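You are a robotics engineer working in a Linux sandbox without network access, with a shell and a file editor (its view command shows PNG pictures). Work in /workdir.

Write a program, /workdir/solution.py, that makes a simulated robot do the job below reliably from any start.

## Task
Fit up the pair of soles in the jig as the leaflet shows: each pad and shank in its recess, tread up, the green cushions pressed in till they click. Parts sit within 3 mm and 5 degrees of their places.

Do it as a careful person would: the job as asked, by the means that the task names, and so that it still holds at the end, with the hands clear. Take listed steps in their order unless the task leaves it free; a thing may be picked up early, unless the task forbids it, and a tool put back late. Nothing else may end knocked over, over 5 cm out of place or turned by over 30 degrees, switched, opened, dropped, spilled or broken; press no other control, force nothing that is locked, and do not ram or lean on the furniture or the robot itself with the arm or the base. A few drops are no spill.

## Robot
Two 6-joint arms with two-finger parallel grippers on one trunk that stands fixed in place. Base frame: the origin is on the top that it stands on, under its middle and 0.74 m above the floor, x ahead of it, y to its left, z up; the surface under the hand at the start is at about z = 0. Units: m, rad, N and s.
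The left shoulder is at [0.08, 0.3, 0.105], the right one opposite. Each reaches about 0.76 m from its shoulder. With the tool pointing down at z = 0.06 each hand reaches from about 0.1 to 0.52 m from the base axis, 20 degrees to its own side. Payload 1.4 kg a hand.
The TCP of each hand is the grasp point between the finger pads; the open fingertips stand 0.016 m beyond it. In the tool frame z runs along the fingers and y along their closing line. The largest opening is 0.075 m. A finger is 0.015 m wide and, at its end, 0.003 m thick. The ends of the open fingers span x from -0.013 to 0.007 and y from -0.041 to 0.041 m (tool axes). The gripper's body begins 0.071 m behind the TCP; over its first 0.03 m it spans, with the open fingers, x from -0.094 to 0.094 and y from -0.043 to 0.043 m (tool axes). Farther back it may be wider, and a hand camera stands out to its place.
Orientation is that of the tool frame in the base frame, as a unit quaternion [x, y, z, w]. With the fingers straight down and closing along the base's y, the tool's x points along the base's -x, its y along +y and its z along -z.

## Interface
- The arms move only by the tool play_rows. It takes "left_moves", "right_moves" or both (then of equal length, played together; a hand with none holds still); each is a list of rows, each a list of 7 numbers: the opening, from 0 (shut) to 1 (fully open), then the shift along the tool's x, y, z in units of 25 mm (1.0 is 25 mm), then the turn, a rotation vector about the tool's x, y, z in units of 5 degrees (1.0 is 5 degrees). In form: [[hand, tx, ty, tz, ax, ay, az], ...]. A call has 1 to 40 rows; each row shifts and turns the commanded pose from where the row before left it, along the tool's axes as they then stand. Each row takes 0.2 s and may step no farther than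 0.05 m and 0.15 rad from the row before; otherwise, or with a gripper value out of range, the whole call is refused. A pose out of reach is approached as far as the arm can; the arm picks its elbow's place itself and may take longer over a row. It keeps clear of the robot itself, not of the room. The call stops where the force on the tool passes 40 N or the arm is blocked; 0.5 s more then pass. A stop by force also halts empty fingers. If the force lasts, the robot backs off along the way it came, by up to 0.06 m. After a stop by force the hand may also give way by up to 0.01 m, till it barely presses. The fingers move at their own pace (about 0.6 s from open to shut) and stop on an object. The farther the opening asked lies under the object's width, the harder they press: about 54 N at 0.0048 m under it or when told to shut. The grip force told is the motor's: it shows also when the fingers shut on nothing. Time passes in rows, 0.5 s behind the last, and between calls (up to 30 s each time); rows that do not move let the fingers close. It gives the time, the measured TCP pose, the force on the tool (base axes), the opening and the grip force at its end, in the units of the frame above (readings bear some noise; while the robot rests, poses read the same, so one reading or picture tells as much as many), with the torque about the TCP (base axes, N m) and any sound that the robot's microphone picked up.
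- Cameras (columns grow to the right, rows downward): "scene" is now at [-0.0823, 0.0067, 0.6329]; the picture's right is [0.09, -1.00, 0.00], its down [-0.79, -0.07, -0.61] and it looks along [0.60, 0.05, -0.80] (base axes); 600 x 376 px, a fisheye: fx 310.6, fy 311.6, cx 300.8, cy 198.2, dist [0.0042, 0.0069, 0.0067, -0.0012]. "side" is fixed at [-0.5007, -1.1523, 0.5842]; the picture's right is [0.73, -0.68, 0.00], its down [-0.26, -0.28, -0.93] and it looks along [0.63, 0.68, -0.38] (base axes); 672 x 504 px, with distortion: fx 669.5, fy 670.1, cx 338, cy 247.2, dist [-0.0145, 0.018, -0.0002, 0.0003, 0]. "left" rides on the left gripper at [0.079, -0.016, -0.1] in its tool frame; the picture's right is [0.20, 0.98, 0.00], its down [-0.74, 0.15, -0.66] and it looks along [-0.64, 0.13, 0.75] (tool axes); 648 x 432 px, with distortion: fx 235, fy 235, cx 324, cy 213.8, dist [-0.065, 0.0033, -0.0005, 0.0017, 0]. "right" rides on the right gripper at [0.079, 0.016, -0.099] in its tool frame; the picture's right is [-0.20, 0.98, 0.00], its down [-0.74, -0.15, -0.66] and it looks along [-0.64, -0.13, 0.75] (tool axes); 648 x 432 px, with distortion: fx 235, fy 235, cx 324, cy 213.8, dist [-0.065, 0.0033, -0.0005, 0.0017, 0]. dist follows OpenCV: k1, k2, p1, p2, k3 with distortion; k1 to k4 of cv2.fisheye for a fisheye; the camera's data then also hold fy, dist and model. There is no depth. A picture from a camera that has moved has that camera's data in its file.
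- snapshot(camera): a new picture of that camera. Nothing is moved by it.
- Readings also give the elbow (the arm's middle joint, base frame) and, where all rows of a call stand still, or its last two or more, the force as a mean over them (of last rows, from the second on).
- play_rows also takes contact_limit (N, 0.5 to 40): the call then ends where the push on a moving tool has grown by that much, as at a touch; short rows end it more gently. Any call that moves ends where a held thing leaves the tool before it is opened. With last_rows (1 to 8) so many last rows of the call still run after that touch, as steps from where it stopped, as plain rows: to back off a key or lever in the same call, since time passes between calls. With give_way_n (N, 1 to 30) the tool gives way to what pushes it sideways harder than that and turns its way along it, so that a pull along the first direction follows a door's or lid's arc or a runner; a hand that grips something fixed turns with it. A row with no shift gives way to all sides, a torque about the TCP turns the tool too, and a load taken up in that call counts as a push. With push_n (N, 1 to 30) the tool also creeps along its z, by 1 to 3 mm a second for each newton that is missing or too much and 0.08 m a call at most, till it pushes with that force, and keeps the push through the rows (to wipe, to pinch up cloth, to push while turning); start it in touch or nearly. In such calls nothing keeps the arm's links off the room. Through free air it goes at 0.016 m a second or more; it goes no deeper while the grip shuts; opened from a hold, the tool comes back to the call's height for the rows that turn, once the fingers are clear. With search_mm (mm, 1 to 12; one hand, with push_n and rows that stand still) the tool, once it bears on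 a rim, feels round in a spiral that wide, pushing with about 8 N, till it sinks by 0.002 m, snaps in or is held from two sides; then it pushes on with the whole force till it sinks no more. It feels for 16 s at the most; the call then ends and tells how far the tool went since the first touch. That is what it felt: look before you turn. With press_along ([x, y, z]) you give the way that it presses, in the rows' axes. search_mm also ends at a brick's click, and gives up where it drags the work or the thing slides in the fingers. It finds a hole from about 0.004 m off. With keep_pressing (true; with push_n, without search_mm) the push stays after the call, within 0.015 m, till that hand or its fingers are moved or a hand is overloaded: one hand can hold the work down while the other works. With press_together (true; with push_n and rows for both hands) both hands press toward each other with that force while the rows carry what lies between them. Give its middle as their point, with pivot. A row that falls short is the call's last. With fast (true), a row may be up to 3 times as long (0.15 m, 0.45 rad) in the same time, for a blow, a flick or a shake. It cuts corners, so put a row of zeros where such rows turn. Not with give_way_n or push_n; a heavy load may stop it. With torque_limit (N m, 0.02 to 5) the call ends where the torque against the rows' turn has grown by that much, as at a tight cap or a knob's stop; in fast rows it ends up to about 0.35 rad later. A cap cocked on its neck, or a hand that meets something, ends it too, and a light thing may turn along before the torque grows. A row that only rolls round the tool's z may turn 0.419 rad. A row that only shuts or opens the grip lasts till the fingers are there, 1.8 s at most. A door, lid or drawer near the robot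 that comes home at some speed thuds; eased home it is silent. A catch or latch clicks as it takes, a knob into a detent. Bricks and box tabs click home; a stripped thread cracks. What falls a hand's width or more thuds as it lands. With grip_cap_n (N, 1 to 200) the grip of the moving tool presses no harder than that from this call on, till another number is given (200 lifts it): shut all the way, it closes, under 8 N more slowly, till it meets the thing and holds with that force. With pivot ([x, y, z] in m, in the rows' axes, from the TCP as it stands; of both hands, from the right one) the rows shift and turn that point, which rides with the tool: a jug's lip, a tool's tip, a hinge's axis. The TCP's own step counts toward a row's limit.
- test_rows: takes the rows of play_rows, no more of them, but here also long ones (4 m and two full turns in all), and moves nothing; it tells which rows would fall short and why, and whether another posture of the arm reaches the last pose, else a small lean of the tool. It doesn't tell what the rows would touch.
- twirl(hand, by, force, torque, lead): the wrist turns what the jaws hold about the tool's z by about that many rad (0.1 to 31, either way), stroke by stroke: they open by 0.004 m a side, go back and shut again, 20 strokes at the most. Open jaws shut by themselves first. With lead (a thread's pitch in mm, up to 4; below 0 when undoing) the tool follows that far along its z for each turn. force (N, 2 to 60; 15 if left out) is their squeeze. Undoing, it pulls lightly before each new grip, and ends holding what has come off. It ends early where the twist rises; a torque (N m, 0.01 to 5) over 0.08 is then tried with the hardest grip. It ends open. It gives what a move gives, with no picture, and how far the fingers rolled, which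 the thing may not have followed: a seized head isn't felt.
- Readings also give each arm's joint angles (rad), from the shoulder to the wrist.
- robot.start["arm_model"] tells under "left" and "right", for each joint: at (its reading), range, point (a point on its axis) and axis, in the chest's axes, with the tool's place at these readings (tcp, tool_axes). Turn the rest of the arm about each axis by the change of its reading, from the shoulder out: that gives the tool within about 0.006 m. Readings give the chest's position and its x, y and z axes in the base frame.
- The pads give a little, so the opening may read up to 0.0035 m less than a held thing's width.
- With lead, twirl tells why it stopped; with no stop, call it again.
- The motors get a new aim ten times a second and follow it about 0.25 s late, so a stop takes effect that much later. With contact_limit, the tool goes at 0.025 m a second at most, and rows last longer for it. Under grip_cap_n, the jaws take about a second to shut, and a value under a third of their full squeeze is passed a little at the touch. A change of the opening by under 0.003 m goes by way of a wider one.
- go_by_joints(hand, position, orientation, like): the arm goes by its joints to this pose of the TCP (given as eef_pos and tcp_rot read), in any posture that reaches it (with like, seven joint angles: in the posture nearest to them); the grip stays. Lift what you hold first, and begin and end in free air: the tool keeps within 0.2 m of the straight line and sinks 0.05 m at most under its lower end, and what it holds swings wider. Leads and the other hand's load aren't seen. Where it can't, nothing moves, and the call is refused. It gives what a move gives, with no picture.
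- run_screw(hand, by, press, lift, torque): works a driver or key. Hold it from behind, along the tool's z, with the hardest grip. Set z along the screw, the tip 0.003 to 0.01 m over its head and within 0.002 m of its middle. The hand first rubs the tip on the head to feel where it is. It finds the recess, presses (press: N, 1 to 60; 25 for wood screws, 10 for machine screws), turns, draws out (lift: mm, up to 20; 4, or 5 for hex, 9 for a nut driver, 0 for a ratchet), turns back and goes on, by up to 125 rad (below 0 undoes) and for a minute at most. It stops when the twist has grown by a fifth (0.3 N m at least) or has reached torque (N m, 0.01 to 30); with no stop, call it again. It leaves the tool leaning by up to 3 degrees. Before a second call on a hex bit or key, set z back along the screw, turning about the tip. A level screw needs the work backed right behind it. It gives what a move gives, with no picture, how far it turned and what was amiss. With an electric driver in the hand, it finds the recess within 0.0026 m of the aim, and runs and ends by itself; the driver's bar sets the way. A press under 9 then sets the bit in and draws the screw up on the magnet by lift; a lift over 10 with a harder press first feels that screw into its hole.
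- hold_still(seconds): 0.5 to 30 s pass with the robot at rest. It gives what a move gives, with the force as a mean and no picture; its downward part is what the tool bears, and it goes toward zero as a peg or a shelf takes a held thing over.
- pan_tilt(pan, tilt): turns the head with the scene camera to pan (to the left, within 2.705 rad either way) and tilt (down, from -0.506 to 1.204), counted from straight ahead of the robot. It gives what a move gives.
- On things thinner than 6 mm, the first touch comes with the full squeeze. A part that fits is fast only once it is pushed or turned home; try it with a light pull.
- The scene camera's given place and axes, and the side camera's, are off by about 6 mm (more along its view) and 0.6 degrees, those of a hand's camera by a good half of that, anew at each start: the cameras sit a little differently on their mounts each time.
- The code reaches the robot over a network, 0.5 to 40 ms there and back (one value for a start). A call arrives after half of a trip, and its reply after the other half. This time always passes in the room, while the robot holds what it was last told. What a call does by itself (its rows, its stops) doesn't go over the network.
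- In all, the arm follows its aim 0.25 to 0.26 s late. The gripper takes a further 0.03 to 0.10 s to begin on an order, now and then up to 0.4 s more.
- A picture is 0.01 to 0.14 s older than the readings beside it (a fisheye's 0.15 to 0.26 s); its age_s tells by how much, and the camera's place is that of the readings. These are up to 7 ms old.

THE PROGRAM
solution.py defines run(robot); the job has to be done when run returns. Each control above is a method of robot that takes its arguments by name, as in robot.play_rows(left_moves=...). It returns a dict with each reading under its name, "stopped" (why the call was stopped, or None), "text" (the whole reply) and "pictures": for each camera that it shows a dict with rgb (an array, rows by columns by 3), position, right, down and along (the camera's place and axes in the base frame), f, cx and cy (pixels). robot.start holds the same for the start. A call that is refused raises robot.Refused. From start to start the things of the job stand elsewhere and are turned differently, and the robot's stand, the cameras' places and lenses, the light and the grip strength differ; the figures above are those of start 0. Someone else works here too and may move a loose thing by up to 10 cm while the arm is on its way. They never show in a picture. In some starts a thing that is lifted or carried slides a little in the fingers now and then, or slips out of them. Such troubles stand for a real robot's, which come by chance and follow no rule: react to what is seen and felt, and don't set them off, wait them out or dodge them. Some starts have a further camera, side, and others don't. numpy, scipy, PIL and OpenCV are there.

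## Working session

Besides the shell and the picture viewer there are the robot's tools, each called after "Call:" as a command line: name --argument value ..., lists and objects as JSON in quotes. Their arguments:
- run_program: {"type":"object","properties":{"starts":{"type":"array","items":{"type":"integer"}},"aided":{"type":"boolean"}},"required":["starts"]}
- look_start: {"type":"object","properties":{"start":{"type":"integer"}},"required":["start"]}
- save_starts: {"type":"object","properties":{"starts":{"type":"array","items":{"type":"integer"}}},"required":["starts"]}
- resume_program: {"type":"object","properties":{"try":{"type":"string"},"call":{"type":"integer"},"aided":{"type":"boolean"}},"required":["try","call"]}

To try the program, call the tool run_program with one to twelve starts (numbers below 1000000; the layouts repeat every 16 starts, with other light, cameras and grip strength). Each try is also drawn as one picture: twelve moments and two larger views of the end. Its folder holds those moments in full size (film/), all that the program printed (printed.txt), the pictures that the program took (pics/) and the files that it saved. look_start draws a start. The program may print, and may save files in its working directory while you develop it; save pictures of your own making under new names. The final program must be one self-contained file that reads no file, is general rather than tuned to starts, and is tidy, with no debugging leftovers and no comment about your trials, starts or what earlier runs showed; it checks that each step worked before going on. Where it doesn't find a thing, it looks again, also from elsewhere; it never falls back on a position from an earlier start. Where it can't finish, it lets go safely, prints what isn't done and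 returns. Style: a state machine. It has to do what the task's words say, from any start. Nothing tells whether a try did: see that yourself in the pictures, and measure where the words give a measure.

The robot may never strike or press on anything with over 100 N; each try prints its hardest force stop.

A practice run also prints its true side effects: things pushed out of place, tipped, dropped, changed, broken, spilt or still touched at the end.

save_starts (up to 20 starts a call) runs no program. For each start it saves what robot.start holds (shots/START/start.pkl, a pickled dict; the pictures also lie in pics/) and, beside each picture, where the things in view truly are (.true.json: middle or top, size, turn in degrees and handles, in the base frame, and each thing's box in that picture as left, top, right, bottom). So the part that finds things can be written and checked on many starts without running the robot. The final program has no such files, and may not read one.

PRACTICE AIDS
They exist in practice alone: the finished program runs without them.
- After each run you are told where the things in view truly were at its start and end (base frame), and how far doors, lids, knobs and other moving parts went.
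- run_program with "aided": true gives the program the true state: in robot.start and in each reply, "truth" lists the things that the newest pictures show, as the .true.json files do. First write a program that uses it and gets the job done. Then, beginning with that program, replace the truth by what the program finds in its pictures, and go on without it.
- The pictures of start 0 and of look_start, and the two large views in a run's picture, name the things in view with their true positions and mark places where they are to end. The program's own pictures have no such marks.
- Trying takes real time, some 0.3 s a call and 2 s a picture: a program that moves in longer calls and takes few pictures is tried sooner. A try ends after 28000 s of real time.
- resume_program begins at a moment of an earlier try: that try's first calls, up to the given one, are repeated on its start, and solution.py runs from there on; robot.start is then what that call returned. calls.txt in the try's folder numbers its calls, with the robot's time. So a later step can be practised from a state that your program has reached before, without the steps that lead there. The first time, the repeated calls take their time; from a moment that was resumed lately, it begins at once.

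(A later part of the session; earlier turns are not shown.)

Call:
run_program --starts '[200,201,202,203,204,205,206,207,208,209,210,211]'

```text
start 200: the program ran to its end; ended at 1273 s after 992 calls; force stops 0; side effects: none; picture: runs/034_start200/film.png
truly, at the start (base frame, m): right midsole middle [0.377, 0.269, 0.012], turned -87.0 degrees; heel pad middle [0.408, -0.366, 0.006], turned -158.0 degrees; shank middle [0.31, 0.367, 0.005], turned 124.0 degrees; right outer pad middle [0.196, -0.375, 0.006], turned -101.0 degrees; right inner pad middle [0.292, 0.461, 0.006], turned -27.0 degrees; right toe pad middle [0.133, 0.217, 0.006], turned 98.0 degrees; left midsole middle [0.33, -0.15, 0.012], turned 95.0 degrees; heel pad middle [0.551, 0.416, 0.006], turned 68.0 degrees; shank middle [0.553, -0.257, 0.005], turned 102.0 degrees; left outer pad middle [0.409, 0.45, 0.006], turned -89.0 degrees; left inner pad middle [0.313, -0.293, 0.006], turned -133.0 degrees; left toe pad middle [0.459, -0.267, 0.006], turned 138.0 degrees; heel cushion middle [0.548, 0.331, 0.005], turned -103.0 degrees; heel cushion middle [0.543, -0.338, 0.005], turned -118.0 degrees; leaflet middle [0.653, 0.016, 0.133], turned -90.0 degrees
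truly, at the end (base frame, m): right midsole middle [0.37, 0.086, 0.022], turned -90.0 degrees; heel pad middle [0.263, -0.029, 0.036], turned -89.0 degrees; shank middle [0.358, 0.093, 0.035], turned -90.0 degrees; right outer pad middle [0.416, 0.111, 0.036], turned -89.0 degrees; right inner pad middle [0.428, 0.063, 0.036], turned -90.0 degrees; right toe pad middle [0.473, 0.085, 0.036], turned -91.0 degrees; left midsole middle [0.369, -0.025, 0.022], turned -90.0 degrees; heel pad middle [0.264, 0.088, 0.036], turned -90.0 degrees; shank middle [0.356, -0.032, 0.035], turned -90.0 degrees; left outer pad middle [0.415, -0.049, 0.036], turned -90.0 degrees; left inner pad middle [0.426, -0.001, 0.036], turned -89.0 degrees; left toe pad middle [0.471, -0.023, 0.036], turned -89.0 degrees; heel cushion middle [0.31, 0.089, 0.035], turned -101.0 degrees; heel cushion middle [0.309, -0.028, 0.035], turned -120.0 degrees; heel clamp plate middle [0.185, -0.88, 0.015], turned -90.0 degrees; plate rest middle [0.255, -0.88, 0.006], turned -90.0 degrees
set_down: the right arm fell short: stopped in row 1 (right hand): the held thing left the tool; the commanded pose is now the measured one
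not done: left cushion not clicked in

start 201: the program ran to its end; ended at 1305 s after 1049 calls; force stops 0; side effects: none; picture: runs/034_start201/film.png
truly, at the start (base frame, m): right midsole middle [0.397, -0.037, 0.012], turned -73.0 degrees; heel pad middle [0.431, -0.678, 0.006], turned 30.0 degrees; shank middle [0.22, 0.153, 0.005], turned -131.0 degrees; right outer pad middle [0.255, -0.634, 0.006], turned -115.0 degrees; right inner pad middle [0.587, 0.083, 0.006], turned 57.0 degrees; right toe pad middle [0.113, -0.02, 0.006], turned 91.0 degrees; left midsole middle [0.393, -0.501, 0.012], turned -99.0 degrees; heel pad middle [0.097, 0.142, 0.006], turned 96.0 degrees; shank middle [0.285, -0.715, 0.005], turned 45.0 degrees; left outer pad middle [0.291, 0.223, 0.006], turned -63.0 degrees; left inner pad middle [0.171, -0.564, 0.006], turned -108.0 degrees; left toe pad middle [0.548, -0.737, 0.006], turned 22.0 degrees; heel cushion middle [0.391, 0.155, 0.005], turned -116.0 degrees; heel cushion middle [0.38, -0.611, 0.005], turned -168.0 degrees
truly, at the end (base frame, m): right midsole middle [0.369, -0.214, 0.022], turned -90.0 degrees; heel pad middle [0.263, -0.329, 0.036], turned -90.0 degrees; shank middle [0.356, -0.207, 0.035], turned -91.0 degrees; right outer pad middle [0.415, -0.19, 0.036], turned -91.0 degrees; right inner pad middle [0.427, -0.239, 0.036], turned -90.0 degrees; right toe pad middle [0.472, -0.216, 0.036], turned -90.0 degrees; left midsole middle [0.369, -0.325, 0.022], turned -89.0 degrees; heel pad middle [0.262, -0.211, 0.036], turned -91.0 degrees; shank middle [0.356, -0.332, 0.035], turned -89.0 degrees; left outer pad middle [0.416, -0.349, 0.036], turned -89.0 degrees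; left inner pad middle [0.426, -0.301, 0.036], turned -90.0 degrees; left toe pad middle [0.472, -0.322, 0.036], turned -91.0 degrees; heel cushion middle [0.309, -0.212, 0.035], turned -66.0 degrees; heel cushion middle [0.309, -0.328, 0.035], turned -170.0 degrees
both soles are fitted up

start 202: the program ran to its end; ended at 1175 s after 932 calls; force stops 0; side effects: none; picture: runs/034_start202/film.png
truly, at the start (base frame, m): right midsole middle [0.374, 0.128, 0.012], turned -85.0 degrees; heel pad middle [0.288, -0.399, 0.006], turned 148.0 degrees; shank middle [0.273, 0.28, 0.005], turned -55.0 degrees; right outer pad middle [0.189, -0.347, 0.006], turned -123.0 degrees; right inner pad middle [0.366, 0.287, 0.006], turned -7.0 degrees; right toe pad middle [0.636, 0.183, 0.006], turned -73.0 degrees; left midsole middle [0.405, -0.267, 0.012], turned 79.0 degrees; heel pad middle [0.53, 0.375, 0.006], turned -112.0 degrees; shank middle [0.404, -0.424, 0.005], turned 100.0 degrees; left outer pad middle [0.14, 0.129, 0.006], turned 63.0 degrees; left inner pad middle [0.502, -0.411, 0.006], turned -5.0 degrees; left toe pad middle [0.377, -0.56, 0.006], turned 99.0 degrees; heel cushion middle [0.179, 0.232, 0.005], turned 47.0 degrees; heel cushion middle [0.107, -0.431, 0.005], turned -105.0 degrees; leaflet middle [0.658, -0.187, 0.133], turned -91.0 degrees
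truly, at the end (base frame, m): right midsole middle [0.369, -0.015, 0.022], turned -90.0 degrees; heel pad middle [0.262, -0.129, 0.036], turned -90.0 degrees; shank middle [0.356, -0.008, 0.035], turned -91.0 degrees; right outer pad middle [0.415, 0.01, 0.036], turned -92.0 degrees; right inner pad middle [0.426, -0.039, 0.036], turned -90.0 degrees; right toe pad middle [0.471, -0.017, 0.036], turned -91.0 degrees; left midsole middle [0.369, -0.125, 0.022], turned -89.0 degrees; heel pad middle [0.262, -0.012, 0.036], turned -90.0 degrees; shank middle [0.357, -0.132, 0.035], turned -89.0 degrees; left outer pad middle [0.416, -0.149, 0.036], turned -89.0 degrees; left inner pad middle [0.426, -0.101, 0.036], turned -90.0 degrees; left toe pad middle [0.471, -0.122, 0.036], turned -90.0 degrees; heel cushion middle [0.309, -0.012, 0.035], turned 47.0 degrees; heel cushion middle [0.309, -0.128, 0.035], turned -116.0 degrees; heel clamp plate middle [0.185, -0.98, 0.015], turned -90.0 degrees
pick: the right arm would come too near to the robot
pick: the right arm would come too near to the robot
pick: the right arm would come too near to the robot
pick: the right arm would come too near to the robot
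pick: the right arm would come too near to the robot
both soles are fitted up

start 203: the program ran to its end; ended at 1150 s after 896 calls; force stops 0; side effects: none; picture: runs/034_start203/film.png
truly, at the start (base frame, m): right midsole middle [0.375, 0.256, 0.012], turned -86.0 degrees; heel pad middle [0.428, -0.417, 0.006], turned 175.0 degrees; shank middle [0.351, 0.375, 0.005], turned -97.0 degrees; right outer pad middle [0.338, -0.36, 0.006], turned -83.0 degrees; right inner pad middle [0.194, 0.267, 0.006], turned -69.0 degrees; right toe pad middle [0.488, 0.445, 0.006], turned -157.0 degrees; left midsole middle [0.352, -0.163, 0.012], turned -91.0 degrees; heel pad middle [0.361, 0.466, 0.006], turned -98.0 degrees; shank middle [0.086, -0.163, 0.005], turned 0.0 degrees; left outer pad middle [0.598, 0.269, 0.006], turned 126.0 degrees; left inner pad middle [0.307, -0.281, 0.006], turned -21.0 degrees; left toe pad middle [0.329, -0.454, 0.006], turned 139.0 degrees; heel cushion middle [0.26, 0.402, 0.005], turned -22.0 degrees; heel cushion middle [0.611, -0.283, 0.005], turned 161.0 degrees; leaflet middle [0.639, -0.007, 0.133], turned -88.0 degrees
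truly, at the end (base frame, m): right midsole middle [0.369, 0.085, 0.022], turned -90.0 degrees; heel pad middle [0.262, -0.028, 0.036], turned -90.0 degrees; shank middle [0.356, 0.092, 0.035], turned -91.0 degrees; right outer pad middle [0.416, 0.109, 0.036], turned -90.0 degrees; right inner pad middle [0.427, 0.061, 0.036], turned -90.0 degrees; right toe pad middle [0.472, 0.082, 0.036], turned -91.0 degrees; left midsole middle [0.369, -0.025, 0.022], turned -90.0 degrees; heel pad middle [0.263, 0.089, 0.036], turned -91.0 degrees; shank middle [0.356, -0.032, 0.035], turned -90.0 degrees; left outer pad middle [0.415, -0.049, 0.036], turned -91.0 degrees; left inner pad middle [0.426, -0.001, 0.036], turned -89.0 degrees; left toe pad middle [0.471, -0.023, 0.036], turned -90.0 degrees; heel cushion middle [0.31, 0.088, 0.035], turned -23.0 degrees; heel cushion middle [0.309, -0.028, 0.035], turned 150.0 degrees; heel clamp plate middle [0.185, -0.88, 0.015], turned -90.0 degrees; plate rest middle [0.255, -0.88, 0.006], turned -90.0 degrees
both soles are fitted up

start 204: the program ran to its end; ended at 1286 s after 986 calls; force stops 0; side effects: none; picture: runs/034_start204/film.png
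truly, at the start (base frame, m): right midsole middle [0.287, -0.056, 0.012], turned -85.0 degrees; heel pad middle [0.447, -0.792, 0.006], turned -164.0 degrees; shank middle [0.381, 0.167, 0.005], turned 57.0 degrees; right outer pad middle [0.16, -0.576, 0.006], turned -117.0 degrees; right inner pad middle [0.223, 0.15, 0.006], turned 133.0 degrees; right toe pad middle [0.222, 0.059, 0.006], turned 144.0 degrees; left midsole middle [0.366, -0.472, 0.012], turned -90.0 degrees; heel pad middle [0.404, 0.067, 0.006], turned -10.0 degrees; shank middle [0.637, -0.709, 0.005], turned -64.0 degrees; left outer pad middle [0.539, 0.072, 0.006], turned -137.0 degrees; left inner pad middle [0.423, -0.587, 0.006], turned 39.0 degrees; left toe pad middle [0.217, -0.749, 0.006], turned 19.0 degrees; heel cushion middle [0.379, 0.231, 0.005], turned 18.0 degrees; heel cushion middle [0.549, -0.592, 0.005], turned 8.0 degrees
truly, at the end (base frame, m): right midsole middle [0.369, -0.215, 0.022], turned -90.0 degrees; heel pad middle [0.262, -0.328, 0.036], turned -91.0 degrees; shank middle [0.356, -0.208, 0.035], turned -91.0 degrees; right outer pad middle [0.415, -0.191, 0.036], turned -91.0 degrees; right inner pad middle [0.426, -0.239, 0.036], turned -90.0 degrees; right toe pad middle [0.472, -0.217, 0.036], turned -90.0 degrees; left midsole middle [0.369, -0.325, 0.022], turned -90.0 degrees; heel pad middle [0.262, -0.213, 0.036], turned -91.0 degrees; shank middle [0.356, -0.332, 0.035], turned -89.0 degrees; left outer pad middle [0.415, -0.349, 0.036], turned -91.0 degrees; left inner pad middle [0.426, -0.301, 0.036], turned -90.0 degrees; left toe pad middle [0.472, -0.323, 0.036], turned -91.0 degrees; heel cushion middle [0.309, -0.213, 0.035], turned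 5.0 degrees; heel cushion middle [0.309, -0.328, 0.035], turned -1.0 degrees
both soles are fitted up

start 205: the program ran to its end; ended at 1318 s after 970 calls; force stops 0; side effects: none; picture: runs/034_start205/film.png
truly, at the start (base frame, m): right midsole middle [0.37, 0.124, 0.012], turned -88.0 degrees; heel pad middle [0.36, -0.524, 0.006], turned -17.0 degrees; shank middle [0.621, 0.238, 0.005], turned -61.0 degrees; right outer pad middle [0.206, -0.478, 0.006], turned -112.0 degrees; right inner pad middle [0.116, 0.194, 0.006], turned -105.0 degrees; right toe pad middle [0.367, 0.453, 0.006], turned 114.0 degrees; left midsole middle [0.343, -0.285, 0.012], turned -102.0 degrees; heel pad middle [0.301, 0.303, 0.006], turned 66.0 degrees; shank middle [0.261, -0.404, 0.005], turned -168.0 degrees; left outer pad middle [0.463, 0.225, 0.006], turned -44.0 degrees; left inner pad middle [0.621, -0.412, 0.006], turned 98.0 degrees; left toe pad middle [0.364, -0.427, 0.006], turned -10.0 degrees; heel cushion middle [0.485, 0.316, 0.005], turned 23.0 degrees; heel cushion middle [0.459, -0.467, 0.005], turned -174.0 degrees; leaflet middle [0.645, -0.039, 0.133], turned -91.0 degrees
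truly, at the end (base frame, m): right midsole middle [0.369, -0.015, 0.022], turned -90.0 degrees; heel pad middle [0.263, -0.128, 0.036], turned -90.0 degrees; shank middle [0.356, -0.008, 0.035], turned -90.0 degrees; right outer pad middle [0.415, 0.009, 0.036], turned -91.0 degrees; right inner pad middle [0.427, -0.039, 0.036], turned -90.0 degrees; right toe pad middle [0.471, -0.017, 0.036], turned -90.0 degrees; left midsole middle [0.369, -0.125, 0.022], turned -90.0 degrees; heel pad middle [0.262, -0.012, 0.036], turned -92.0 degrees; shank middle [0.357, -0.132, 0.035], turned -90.0 degrees; left outer pad middle [0.416, -0.15, 0.036], turned -89.0 degrees; left inner pad middle [0.426, -0.101, 0.036], turned -91.0 degrees; left toe pad middle [0.472, -0.123, 0.036], turned -90.0 degrees; heel cushion middle [0.309, -0.012, 0.035], turned 22.0 degrees; heel cushion middle [0.309, -0.128, 0.035], turned -178.0 degrees; heel clamp plate middle [0.185, -0.98, 0.015], turned -90.0 degrees
pick: the fingers missed the shank
pick: the right arm would come too near to the robot
both soles are fitted up

start 206: the program ran to its end; ended at 2425 s after 1257 calls; force stops 0; side effects: none; picture: runs/034_start206/film.png
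truly, at the start (base frame, m): right midsole middle [0.37, 0.024, 0.012], turned -88.0 degrees; heel pad middle [0.398, -0.656, 0.006], turned -107.0 degrees; shank middle [0.438, 0.208, 0.005], turned 146.0 degrees; right outer pad middle [0.397, -0.574, 0.006], turned -110.0 degrees; right inner pad middle [0.181, -0.022, 0.006], turned -145.0 degrees; right toe pad middle [0.41, 0.33, 0.006], turned -83.0 degrees; left midsole middle [0.348, -0.383, 0.012], turned -86.0 degrees; heel pad middle [0.159, 0.171, 0.006], turned 36.0 degrees; shank middle [0.392, -0.487, 0.005], turned -62.0 degrees; left outer pad middle [0.626, 0.179, 0.006], turned -46.0 degrees; left inner pad middle [0.514, -0.649, 0.006], turned 148.0 degrees; left toe pad middle [0.585, -0.481, 0.006], turned 44.0 degrees; heel cushion middle [0.359, 0.197, 0.005], turned -93.0 degrees; heel cushion middle [0.287, -0.551, 0.005], turned -115.0 degrees
truly, at the end (base frame, m): right midsole middle [0.369, -0.115, 0.022], turned -90.0 degrees; heel pad middle [0.262, -0.229, 0.036], turned -90.0 degrees; shank middle [0.357, -0.109, 0.035], turned -91.0 degrees; right outer pad middle [0.416, -0.092, 0.036], turned -90.0 degrees; right inner pad middle [0.426, -0.139, 0.036], turned -90.0 degrees; right toe pad middle [0.472, -0.117, 0.036], turned -91.0 degrees; left midsole middle [0.369, -0.225, 0.022], turned -89.0 degrees; heel pad middle [0.079, 0.179, 0.006], turned 30.0 degrees; shank middle [0.356, -0.231, 0.035], turned -90.0 degrees; left outer pad middle [0.415, -0.249, 0.036], turned -91.0 degrees; left inner pad middle [0.426, -0.201, 0.036], turned -90.0 degrees; left toe pad middle [0.471, -0.223, 0.036], turned -89.0 degrees; heel cushion middle [0.309, -0.113, 0.035],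 turned -93.0 degrees; heel cushion middle [0.309, -0.228, 0.035], turned -115.0 degrees
fetch: neither arm can get at the right heel pad
fetch: neither arm can get at the right heel pad
fetch: neither arm can get at the right heel pad
fetch: neither arm can get at the right heel pad
fetch: neither arm can get at the right heel pad
fetch: neither arm can get at the right heel pad
fetch: neither arm can get at the right heel pad
fetch: neither arm can get at the right heel pad
fetch: neither arm can get at the right heel pad
fetch: neither arm can get at the right heel pad
fetch: neither arm can get at the right heel pad
fetch: neither arm can get at the right heel pad
fetch: neither arm can get at the right heel pad
fetch: neither arm can get at the right heel pad
fetch: neither arm can get at the right heel pad
fetch: neither arm can get at the right heel pad
fetch: neither arm can get at the right heel pad
fetch: neither arm can get at the right heel pad
fetch: neither arm can get at the right heel pad
fetch: neither arm can get at the right heel pad
fetch: neither arm can get at the right heel pad
fetch: neither arm can get at the right heel pad
fetch: neither arm can get at the right heel pad
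fetch: neither arm can get at the right heel pad
fetch: neither arm can get at the right heel pad
fetch: neither arm can get at the right heel pad
fetch: neither arm can get at the right heel pad
fetch: neither arm can get at the right heel pad
fetch: neither arm can get at the right heel pad
fetch: neither arm can get at the right heel pad
fetch: neither arm can get at the right heel pad
fetch: neither arm can get at the right heel pad
fetch: neither arm can get at the right heel pad
fetch: neither arm can get at the right heel pad
fetch: neither arm can get at the right heel pad
fetch: neither arm can get at the right heel pad
fetch: neither arm can get at the right heel pad
fetch: neither arm can get at the right heel pad
fetch: neither arm can get at the right heel pad
fetch: neither arm can get at the right heel pad
not done: right heel pad not in place

start 207: the program ran to its end; ended at 1252 s after 972 calls; force stops 0; side effects: none; picture: runs/034_start207/film.png
truly, at the start (base frame, m): right midsole middle [0.37, 0.124, 0.012], turned -88.0 degrees; heel pad middle [0.393, -0.388, 0.006], turned -36.0 degrees; shank middle [0.417, 0.463, 0.005], turned 155.0 degrees; right outer pad middle [0.216, -0.406, 0.006], turned -102.0 degrees; right inner pad middle [0.455, 0.243, 0.006], turned 99.0 degrees; right toe pad middle [0.284, 0.287, 0.006], turned -33.0 degrees; left midsole middle [0.35, -0.276, 0.012], turned -93.0 degrees; heel pad middle [0.176, 0.309, 0.006], turned 163.0 degrees; shank middle [0.542, -0.573, 0.005], turned 47.0 degrees; left outer pad middle [0.573, 0.262, 0.006], turned -41.0 degrees; left inner pad middle [0.599, -0.353, 0.006], turned -98.0 degrees; left toe pad middle [0.301, -0.392, 0.006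], turned -70.0 degrees; heel cushion middle [0.357, 0.212, 0.005], turned 177.0 degrees; heel cushion middle [0.294, -0.487, 0.005], turned -53.0 degrees
truly, at the end (base frame, m): right midsole middle [0.369, -0.015, 0.022], turned -90.0 degrees; heel pad middle [0.262, -0.128, 0.036], turned -90.0 degrees; shank middle [0.355, -0.008, 0.035], turned -90.0 degrees; right outer pad middle [0.415, 0.01, 0.036], turned -91.0 degrees; right inner pad middle [0.426, -0.039, 0.036], turned -91.0 degrees; right toe pad middle [0.471, -0.017, 0.036], turned -91.0 degrees; left midsole middle [0.369, -0.125, 0.022], turned -90.0 degrees; heel pad middle [0.262, -0.012, 0.036], turned -91.0 degrees; shank middle [0.356, -0.131, 0.035], turned -90.0 degrees; left outer pad middle [0.415, -0.15, 0.036], turned -90.0 degrees; left inner pad middle [0.426, -0.1, 0.036], turned -90.0 degrees; left toe pad middle [0.471, -0.123, 0.036], turned -90.0 degrees; heel cushion middle [0.309, -0.012, 0.035], turned 177.0 degrees; heel cushion middle [0.309, -0.128, 0.035], turned -53.0 degrees; heel clamp plate middle [0.185, -0.98, 0.015], turned -90.0 degrees
pick: the left arm would come too near to the robot
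both soles are fitted up

start 208: the program ran to its end; ended at 1269 s after 979 calls; force stops 0; side effects: none; picture: runs/034_start208/film.png
truly, at the start (base frame, m): right midsole middle [0.369, 0.136, 0.012], turned -177.0 degrees; heel pad middle [0.179, -0.332, 0.006], turned -90.0 degrees; shank middle [0.523, 0.164, 0.005], turned 130.0 degrees; right outer pad middle [0.334, -0.609, 0.006], turned -73.0 degrees; right inner pad middle [0.228, 0.125, 0.006], turned 170.0 degrees; right toe pad middle [0.115, 0.182, 0.006], turned 68.0 degrees; left midsole middle [0.389, -0.371, 0.012], turned -97.0 degrees; heel pad middle [0.41, 0.355, 0.006], turned -52.0 degrees; shank middle [0.274, -0.677, 0.005], turned -118.0 degrees; left outer pad middle [0.537, 0.033, 0.006], turned 100.0 degrees; left inner pad middle [0.586, -0.507, 0.006], turned -89.0 degrees; left toe pad middle [0.43, -0.593, 0.006], turned -52.0 degrees; heel cushion middle [0.527, 0.288, 0.005], turned -132.0 degrees; heel cushion middle [0.315, -0.535, 0.005], turned 5.0 degrees; leaflet middle [0.658, -0.227, 0.133], turned -90.0 degrees
truly, at the end (base frame, m): right midsole middle [0.369, -0.115, 0.022], turned -90.0 degrees; heel pad middle [0.264, -0.228, 0.036], turned -91.0 degrees; shank middle [0.356, -0.109, 0.035], turned -90.0 degrees; right outer pad middle [0.415, -0.091, 0.036], turned -91.0 degrees; right inner pad middle [0.426, -0.139, 0.036], turned -91.0 degrees; right toe pad middle [0.472, -0.117, 0.036], turned -90.0 degrees; left midsole middle [0.371, -0.225, 0.022], turned -90.0 degrees; heel pad middle [0.263, -0.113, 0.036], turned -90.0 degrees; shank middle [0.357, -0.232, 0.035], turned -90.0 degrees; left outer pad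 middle [0.417, -0.25, 0.036], turned -91.0 degrees; left inner pad middle [0.428, -0.201, 0.036], turned -91.0 degrees; left toe pad middle [0.473, -0.223, 0.036], turned -90.0 degrees; heel cushion middle [0.309, -0.113, 0.035], turned -131.0 degrees; heel cushion middle [0.311, -0.228, 0.035], turned 6.0 degrees
both soles are fitted up

start 209: the program ran to its end; ended at 1364 s after 1066 calls; force stops 0; side effects: none; picture: runs/034_start209/film.png
truly, at the start (base frame, m): right midsole middle [0.37, 0.224, 0.012], turned -88.0 degrees; heel pad middle [0.17, -0.208, 0.006], turned 118.0 degrees; shank middle [0.426, 0.547, 0.005], turned -90.0 degrees; right outer pad middle [0.266, -0.386, 0.006], turned -106.0 degrees; right inner pad middle [0.15, 0.262, 0.006], turned -119.0 degrees; right toe pad middle [0.132, 0.062, 0.006], turned 14.0 degrees; left midsole middle [0.352, -0.206, 0.012], turned -91.0 degrees; heel pad middle [0.379, 0.346, 0.006], turned 100.0 degrees; shank middle [0.345, -0.446, 0.005], turned 67.0 degrees; left outer pad middle [0.526, 0.341, 0.006], turned -135.0 degrees; left inner pad middle [0.494, -0.31, 0.006], turned 67.0 degrees; left toe pad middle [0.148, -0.077, 0.006], turned -63.0 degrees; heel cushion middle [0.525, 0.408, 0.005], turned 5.0 degrees; heel cushion middle [0.241, -0.31, 0.005], turned 19.0 degrees; leaflet middle [0.644, 0.004, 0.133], turned -91.0 degrees
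truly, at the end (base frame, m): right midsole middle [0.369, 0.085, 0.022], turned -90.0 degrees; heel pad middle [0.262, -0.028, 0.036], turned -90.0 degrees; shank middle [0.356, 0.091, 0.035], turned -90.0 degrees; right outer pad middle [0.415, 0.109, 0.036], turned -90.0 degrees; right inner pad middle [0.427, 0.061, 0.036], turned -90.0 degrees; right toe pad middle [0.472, 0.083, 0.036], turned -91.0 degrees; left midsole middle [0.369, -0.025, 0.022], turned -90.0 degrees; heel pad middle [0.263, 0.087, 0.036], turned -92.0 degrees; shank middle [0.356, -0.032, 0.035], turned -90.0 degrees; left outer pad middle [0.415, -0.05, 0.036], turned -90.0 degrees; left inner pad middle [0.426, -0.001, 0.036], turned -90.0 degrees; left toe pad middle [0.472, -0.024, 0.036], turned -90.0 degrees; heel cushion middle [0.309, 0.087, 0.035], turned 3.0 degrees; heel cushion middle [0.309, -0.028, 0.035], turned -2.0 degrees; heel clamp plate middle [0.185, -0.88, 0.015], turned -90.0 degrees; plate rest middle [0.255, -0.88, 0.006], turned -90.0 degrees
pick: the right arm would come too near to the robot
pick: the right arm would come too near to the robot
pick: the left arm would come too near to the robot
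pick: the left arm would come too near to the robot
pick: the left arm would come too near to the robot
fetch: the left arm would come too near to the robot
both soles are fitted up

start 210: the program ran to its end; ended at 1309 s after 963 calls; force stops 0; side effects: none; picture: runs/034_start210/film.png
truly, at the start (base frame, m): right midsole middle [0.37, 0.124, 0.012], turned -88.0 degrees; heel pad middle [0.645, -0.41, 0.006], turned -106.0 degrees; shank middle [0.099, 0.174, 0.005], turned -149.0 degrees; right outer pad middle [0.299, -0.499, 0.006], turned -72.0 degrees; right inner pad middle [0.36, 0.341, 0.006], turned -44.0 degrees; right toe pad middle [0.261, 0.375, 0.006], turned 40.0 degrees; left midsole middle [0.353, -0.262, 0.012], turned 86.0 degrees; heel pad middle [0.101, 0.023, 0.006], turned 129.0 degrees; shank middle [0.426, -0.48, 0.005], turned 30.0 degrees; left outer pad middle [0.558, 0.191, 0.006], turned -48.0 degrees; left inner pad middle [0.539, -0.443, 0.006], turned 135.0 degrees; left toe pad middle [0.368, -0.389, 0.006], turned -40.0 degrees; heel cushion middle [0.371, 0.231, 0.005], turned -96.0 degrees; heel cushion middle [0.172, -0.471, 0.005], turned -111.0 degrees; leaflet middle [0.642, -0.079, 0.133], turned -86.0 degrees
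truly, at the end (base frame, m): right midsole middle [0.369, -0.015, 0.022], turned -91.0 degrees; heel pad middle [0.263, -0.128, 0.036], turned -90.0 degrees; shank middle [0.356, -0.008, 0.035], turned -90.0 degrees; right outer pad middle [0.416, 0.009, 0.036], turned -92.0 degrees; right inner pad middle [0.427, -0.039, 0.036], turned -91.0 degrees; right toe pad middle [0.471, -0.017, 0.036], turned -91.0 degrees; left midsole middle [0.369, -0.126, 0.022], turned -90.0 degrees; heel pad middle [0.263, -0.011, 0.036], turned -91.0 degrees; shank middle [0.356, -0.131, 0.035], turned -90.0 degrees; left outer pad middle [0.415, -0.151, 0.036], turned -90.0 degrees; left inner pad middle [0.426, -0.103, 0.036], turned -90.0 degrees; left toe pad middle [0.471, -0.125, 0.036], turned -91.0 degrees; heel cushion middle [0.309, -0.012, 0.035], turned -96.0 degrees; heel cushion middle [0.309, -0.128, 0.035], turned -111.0 degrees; heel clamp plate middle [0.185, -0.98, 0.015], turned -90.0 degrees
both soles are fitted up

start 211: the program ran to its end; ended at 1211 s after 927 calls; force stops 0; side effects: none; picture: runs/034_start211/film.png
truly, at the start (base frame, m): right midsole middle [0.275, 0.311, 0.012], turned -93.0 degrees; heel pad middle [0.429, -0.356, 0.006], turned -14.0 degrees; shank middle [0.219, 0.65, 0.005], turned 151.0 degrees; right outer pad middle [0.263, -0.175, 0.006], turned -132.0 degrees; right inner pad middle [0.495, 0.406, 0.006], turned 57.0 degrees; right toe pad middle [0.379, 0.6, 0.006], turned -113.0 degrees; left midsole middle [0.235, -0.047, 0.012], turned -86.0 degrees; heel pad middle [0.258, 0.529, 0.006], turned 132.0 degrees; shank middle [0.413, -0.05, 0.005], turned -61.0 degrees; left outer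 pad middle [0.681, 0.458, 0.006], turned 83.0 degrees; left inner pad middle [0.395, -0.255, 0.006], turned 134.0 degrees; left toe pad middle [0.526, -0.224, 0.006], turned 142.0 degrees; heel cushion middle [0.308, 0.442, 0.005], turned -169.0 degrees; heel cushion middle [0.522, -0.094, 0.005], turned 29.0 degrees
truly, at the end (base frame, m): right midsole middle [0.371, 0.186, 0.022], turned -90.0 degrees; heel pad middle [0.262, 0.072, 0.036], turned -91.0 degrees; shank middle [0.359, 0.193, 0.035], turned -91.0 degrees; right outer pad middle [0.418, 0.211, 0.036], turned -91.0 degrees; right inner pad middle [0.428, 0.161, 0.036], turned -91.0 degrees; right toe pad middle [0.474, 0.184, 0.036], turned -91.0 degrees; left midsole middle [0.369, 0.074, 0.022], turned -90.0 degrees; heel pad middle [0.264, 0.189, 0.036], turned -91.0 degrees; shank middle [0.356, 0.068, 0.035], turned -90.0 degrees; left outer pad middle [0.415, 0.049, 0.036], turned -90.0 degrees; left inner pad middle [0.426, 0.098, 0.036], turned -90.0 degrees; left toe pad middle [0.471, 0.076, 0.036], turned -91.0 degrees; heel cushion middle [0.311, 0.189, 0.035], turned -169.0 degrees; heel cushion middle [0.309, 0.072, 0.035], turned 26.0 degrees; heel clamp plate middle [0.185, -0.78, 0.015], turned -90.0 degrees; plate rest middle [0.255, -0.78, 0.006], turned -90.0 degrees
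both soles are fitted up
```

```bash
cd /workdir; cp solution.py solution_034.py; cp -r src src_bak8; cd runs/034_start200; ls; ls pics | wc -l; grep -v "play_rows$\|test_rows$\|go_by_joints$\|snapshot$" calls.txt | head -20; grep -c . calls.txt; ls pics | sed -n 1,6p
```

```text
calls.txt
film
film.png
pics
printed.txt
solution.py
318
7 10.0 s pan_tilt
8 11.0 s hold_still
95 157.6 s pan_tilt
96 158.6 s hold_still
98 162.4 s pan_tilt
99 163.4 s hold_still
101 168.4 s pan_tilt
102 169.4 s hold_still
104 171.7 s pan_tilt
105 172.7 s hold_still
992
000_left.json
000_left.png
000_right.json
000_right.png
000_scene.json
000_scene.png
```

View /workdir/runs/034_start206/film.png

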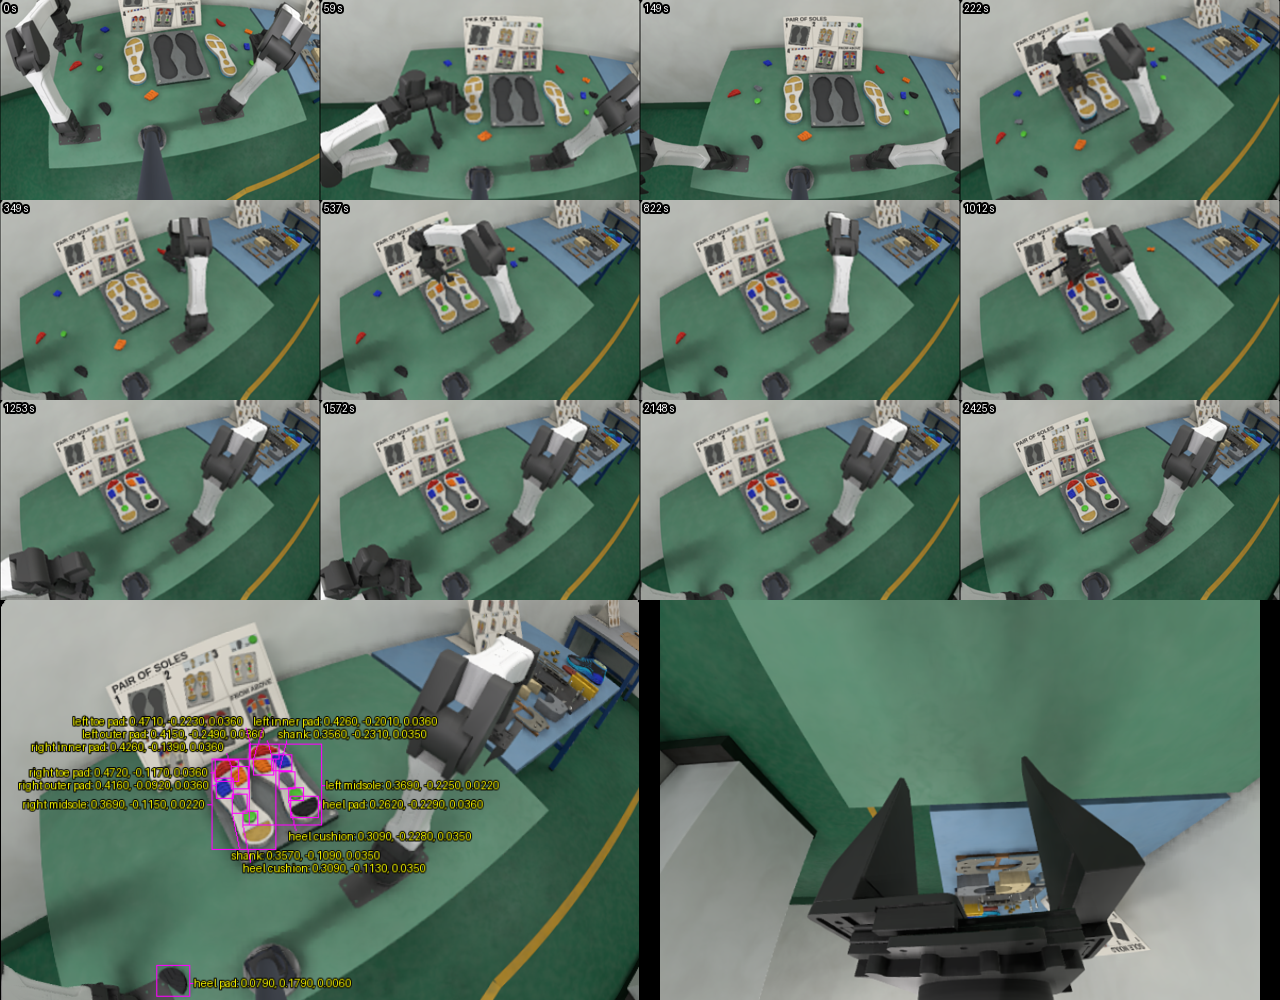

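```bash
cd /workdir && wc -l src/*.py solution.py && cat runs/034_start206/printed.txt | head -60 && cat runs/034_start200/printed.txt
```

```text
    55 src/d0_head.py
    30 src/e1.py
    31 src/e10.py
    34 src/e11.py
    21 src/e12.py
     6 src/e13.py
    61 src/e2.py
    23 src/e3.py
    24 src/e4.py
    15 src/e5.py
    19 src/e6.py
    81 src/e7.py
    11 src/e8.py
    38 src/e9.py
   346 src/p1_geo.py
   341 src/p2_see.py
   542 src/p3_arm.py
   269 src/p4_plan.py
   663 src/p5_job.py
  2120 solution.py
  4730 total
fetch: neither arm can get at the right heel pad
fetch: neither arm can get at the right heel pad
fetch: neither arm can get at the right heel pad
fetch: neither arm can get at the right heel pad
fetch: neither arm can get at the right heel pad
fetch: neither arm can get at the right heel pad
fetch: neither arm can get at the right heel pad
fetch: neither arm can get at the right heel pad
fetch: neither arm can get at the right heel pad
fetch: neither arm can get at the right heel pad
fetch: neither arm can get at the right heel pad
fetch: neither arm can get at the right heel pad
fetch: neither arm can get at the right heel pad
fetch: neither arm can get at the right heel pad
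fetch: neither arm can get at the right heel pad
fetch: neither arm can get at the right heel pad
fetch: neither arm can get at the right heel pad
fetch: neither arm can get at the right heel pad
fetch: neither arm can get at the right heel pad
fetch: neither arm can get at the right heel pad
fetch: neither arm can get at the right heel pad
fetch: neither arm can get at the right heel pad
fetch: neither arm can get at the right heel pad
fetch: neither arm can get at the right heel pad
fetch: neither arm can get at the right heel pad
fetch: neither arm can get at the right heel pad
fetch: neither arm can get at the right heel pad
fetch: neither arm can get at the right heel pad
fetch: neither arm can get at the right heel pad
fetch: neither arm can get at the right heel pad
fetch: neither arm can get at the right heel pad
fetch: neither arm can get at the right heel pad
fetch: neither arm can get at the right heel pad
fetch: neither arm can get at the right heel pad
fetch: neither arm can get at the right heel pad
fetch: neither arm can get at the right heel pad
fetch: neither arm can get at the right heel pad
fetch: neither arm can get at the right heel pad
fetch: neither arm can get at the right heel pad
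fetch: neither arm can get at the right heel pad
not done: right heel pad not in place
set_down: the right arm fell short: stopped in row 1 (right hand): the held thing left the tool; the commanded pose is now the measured one
not done: left cushion not clicked in
```

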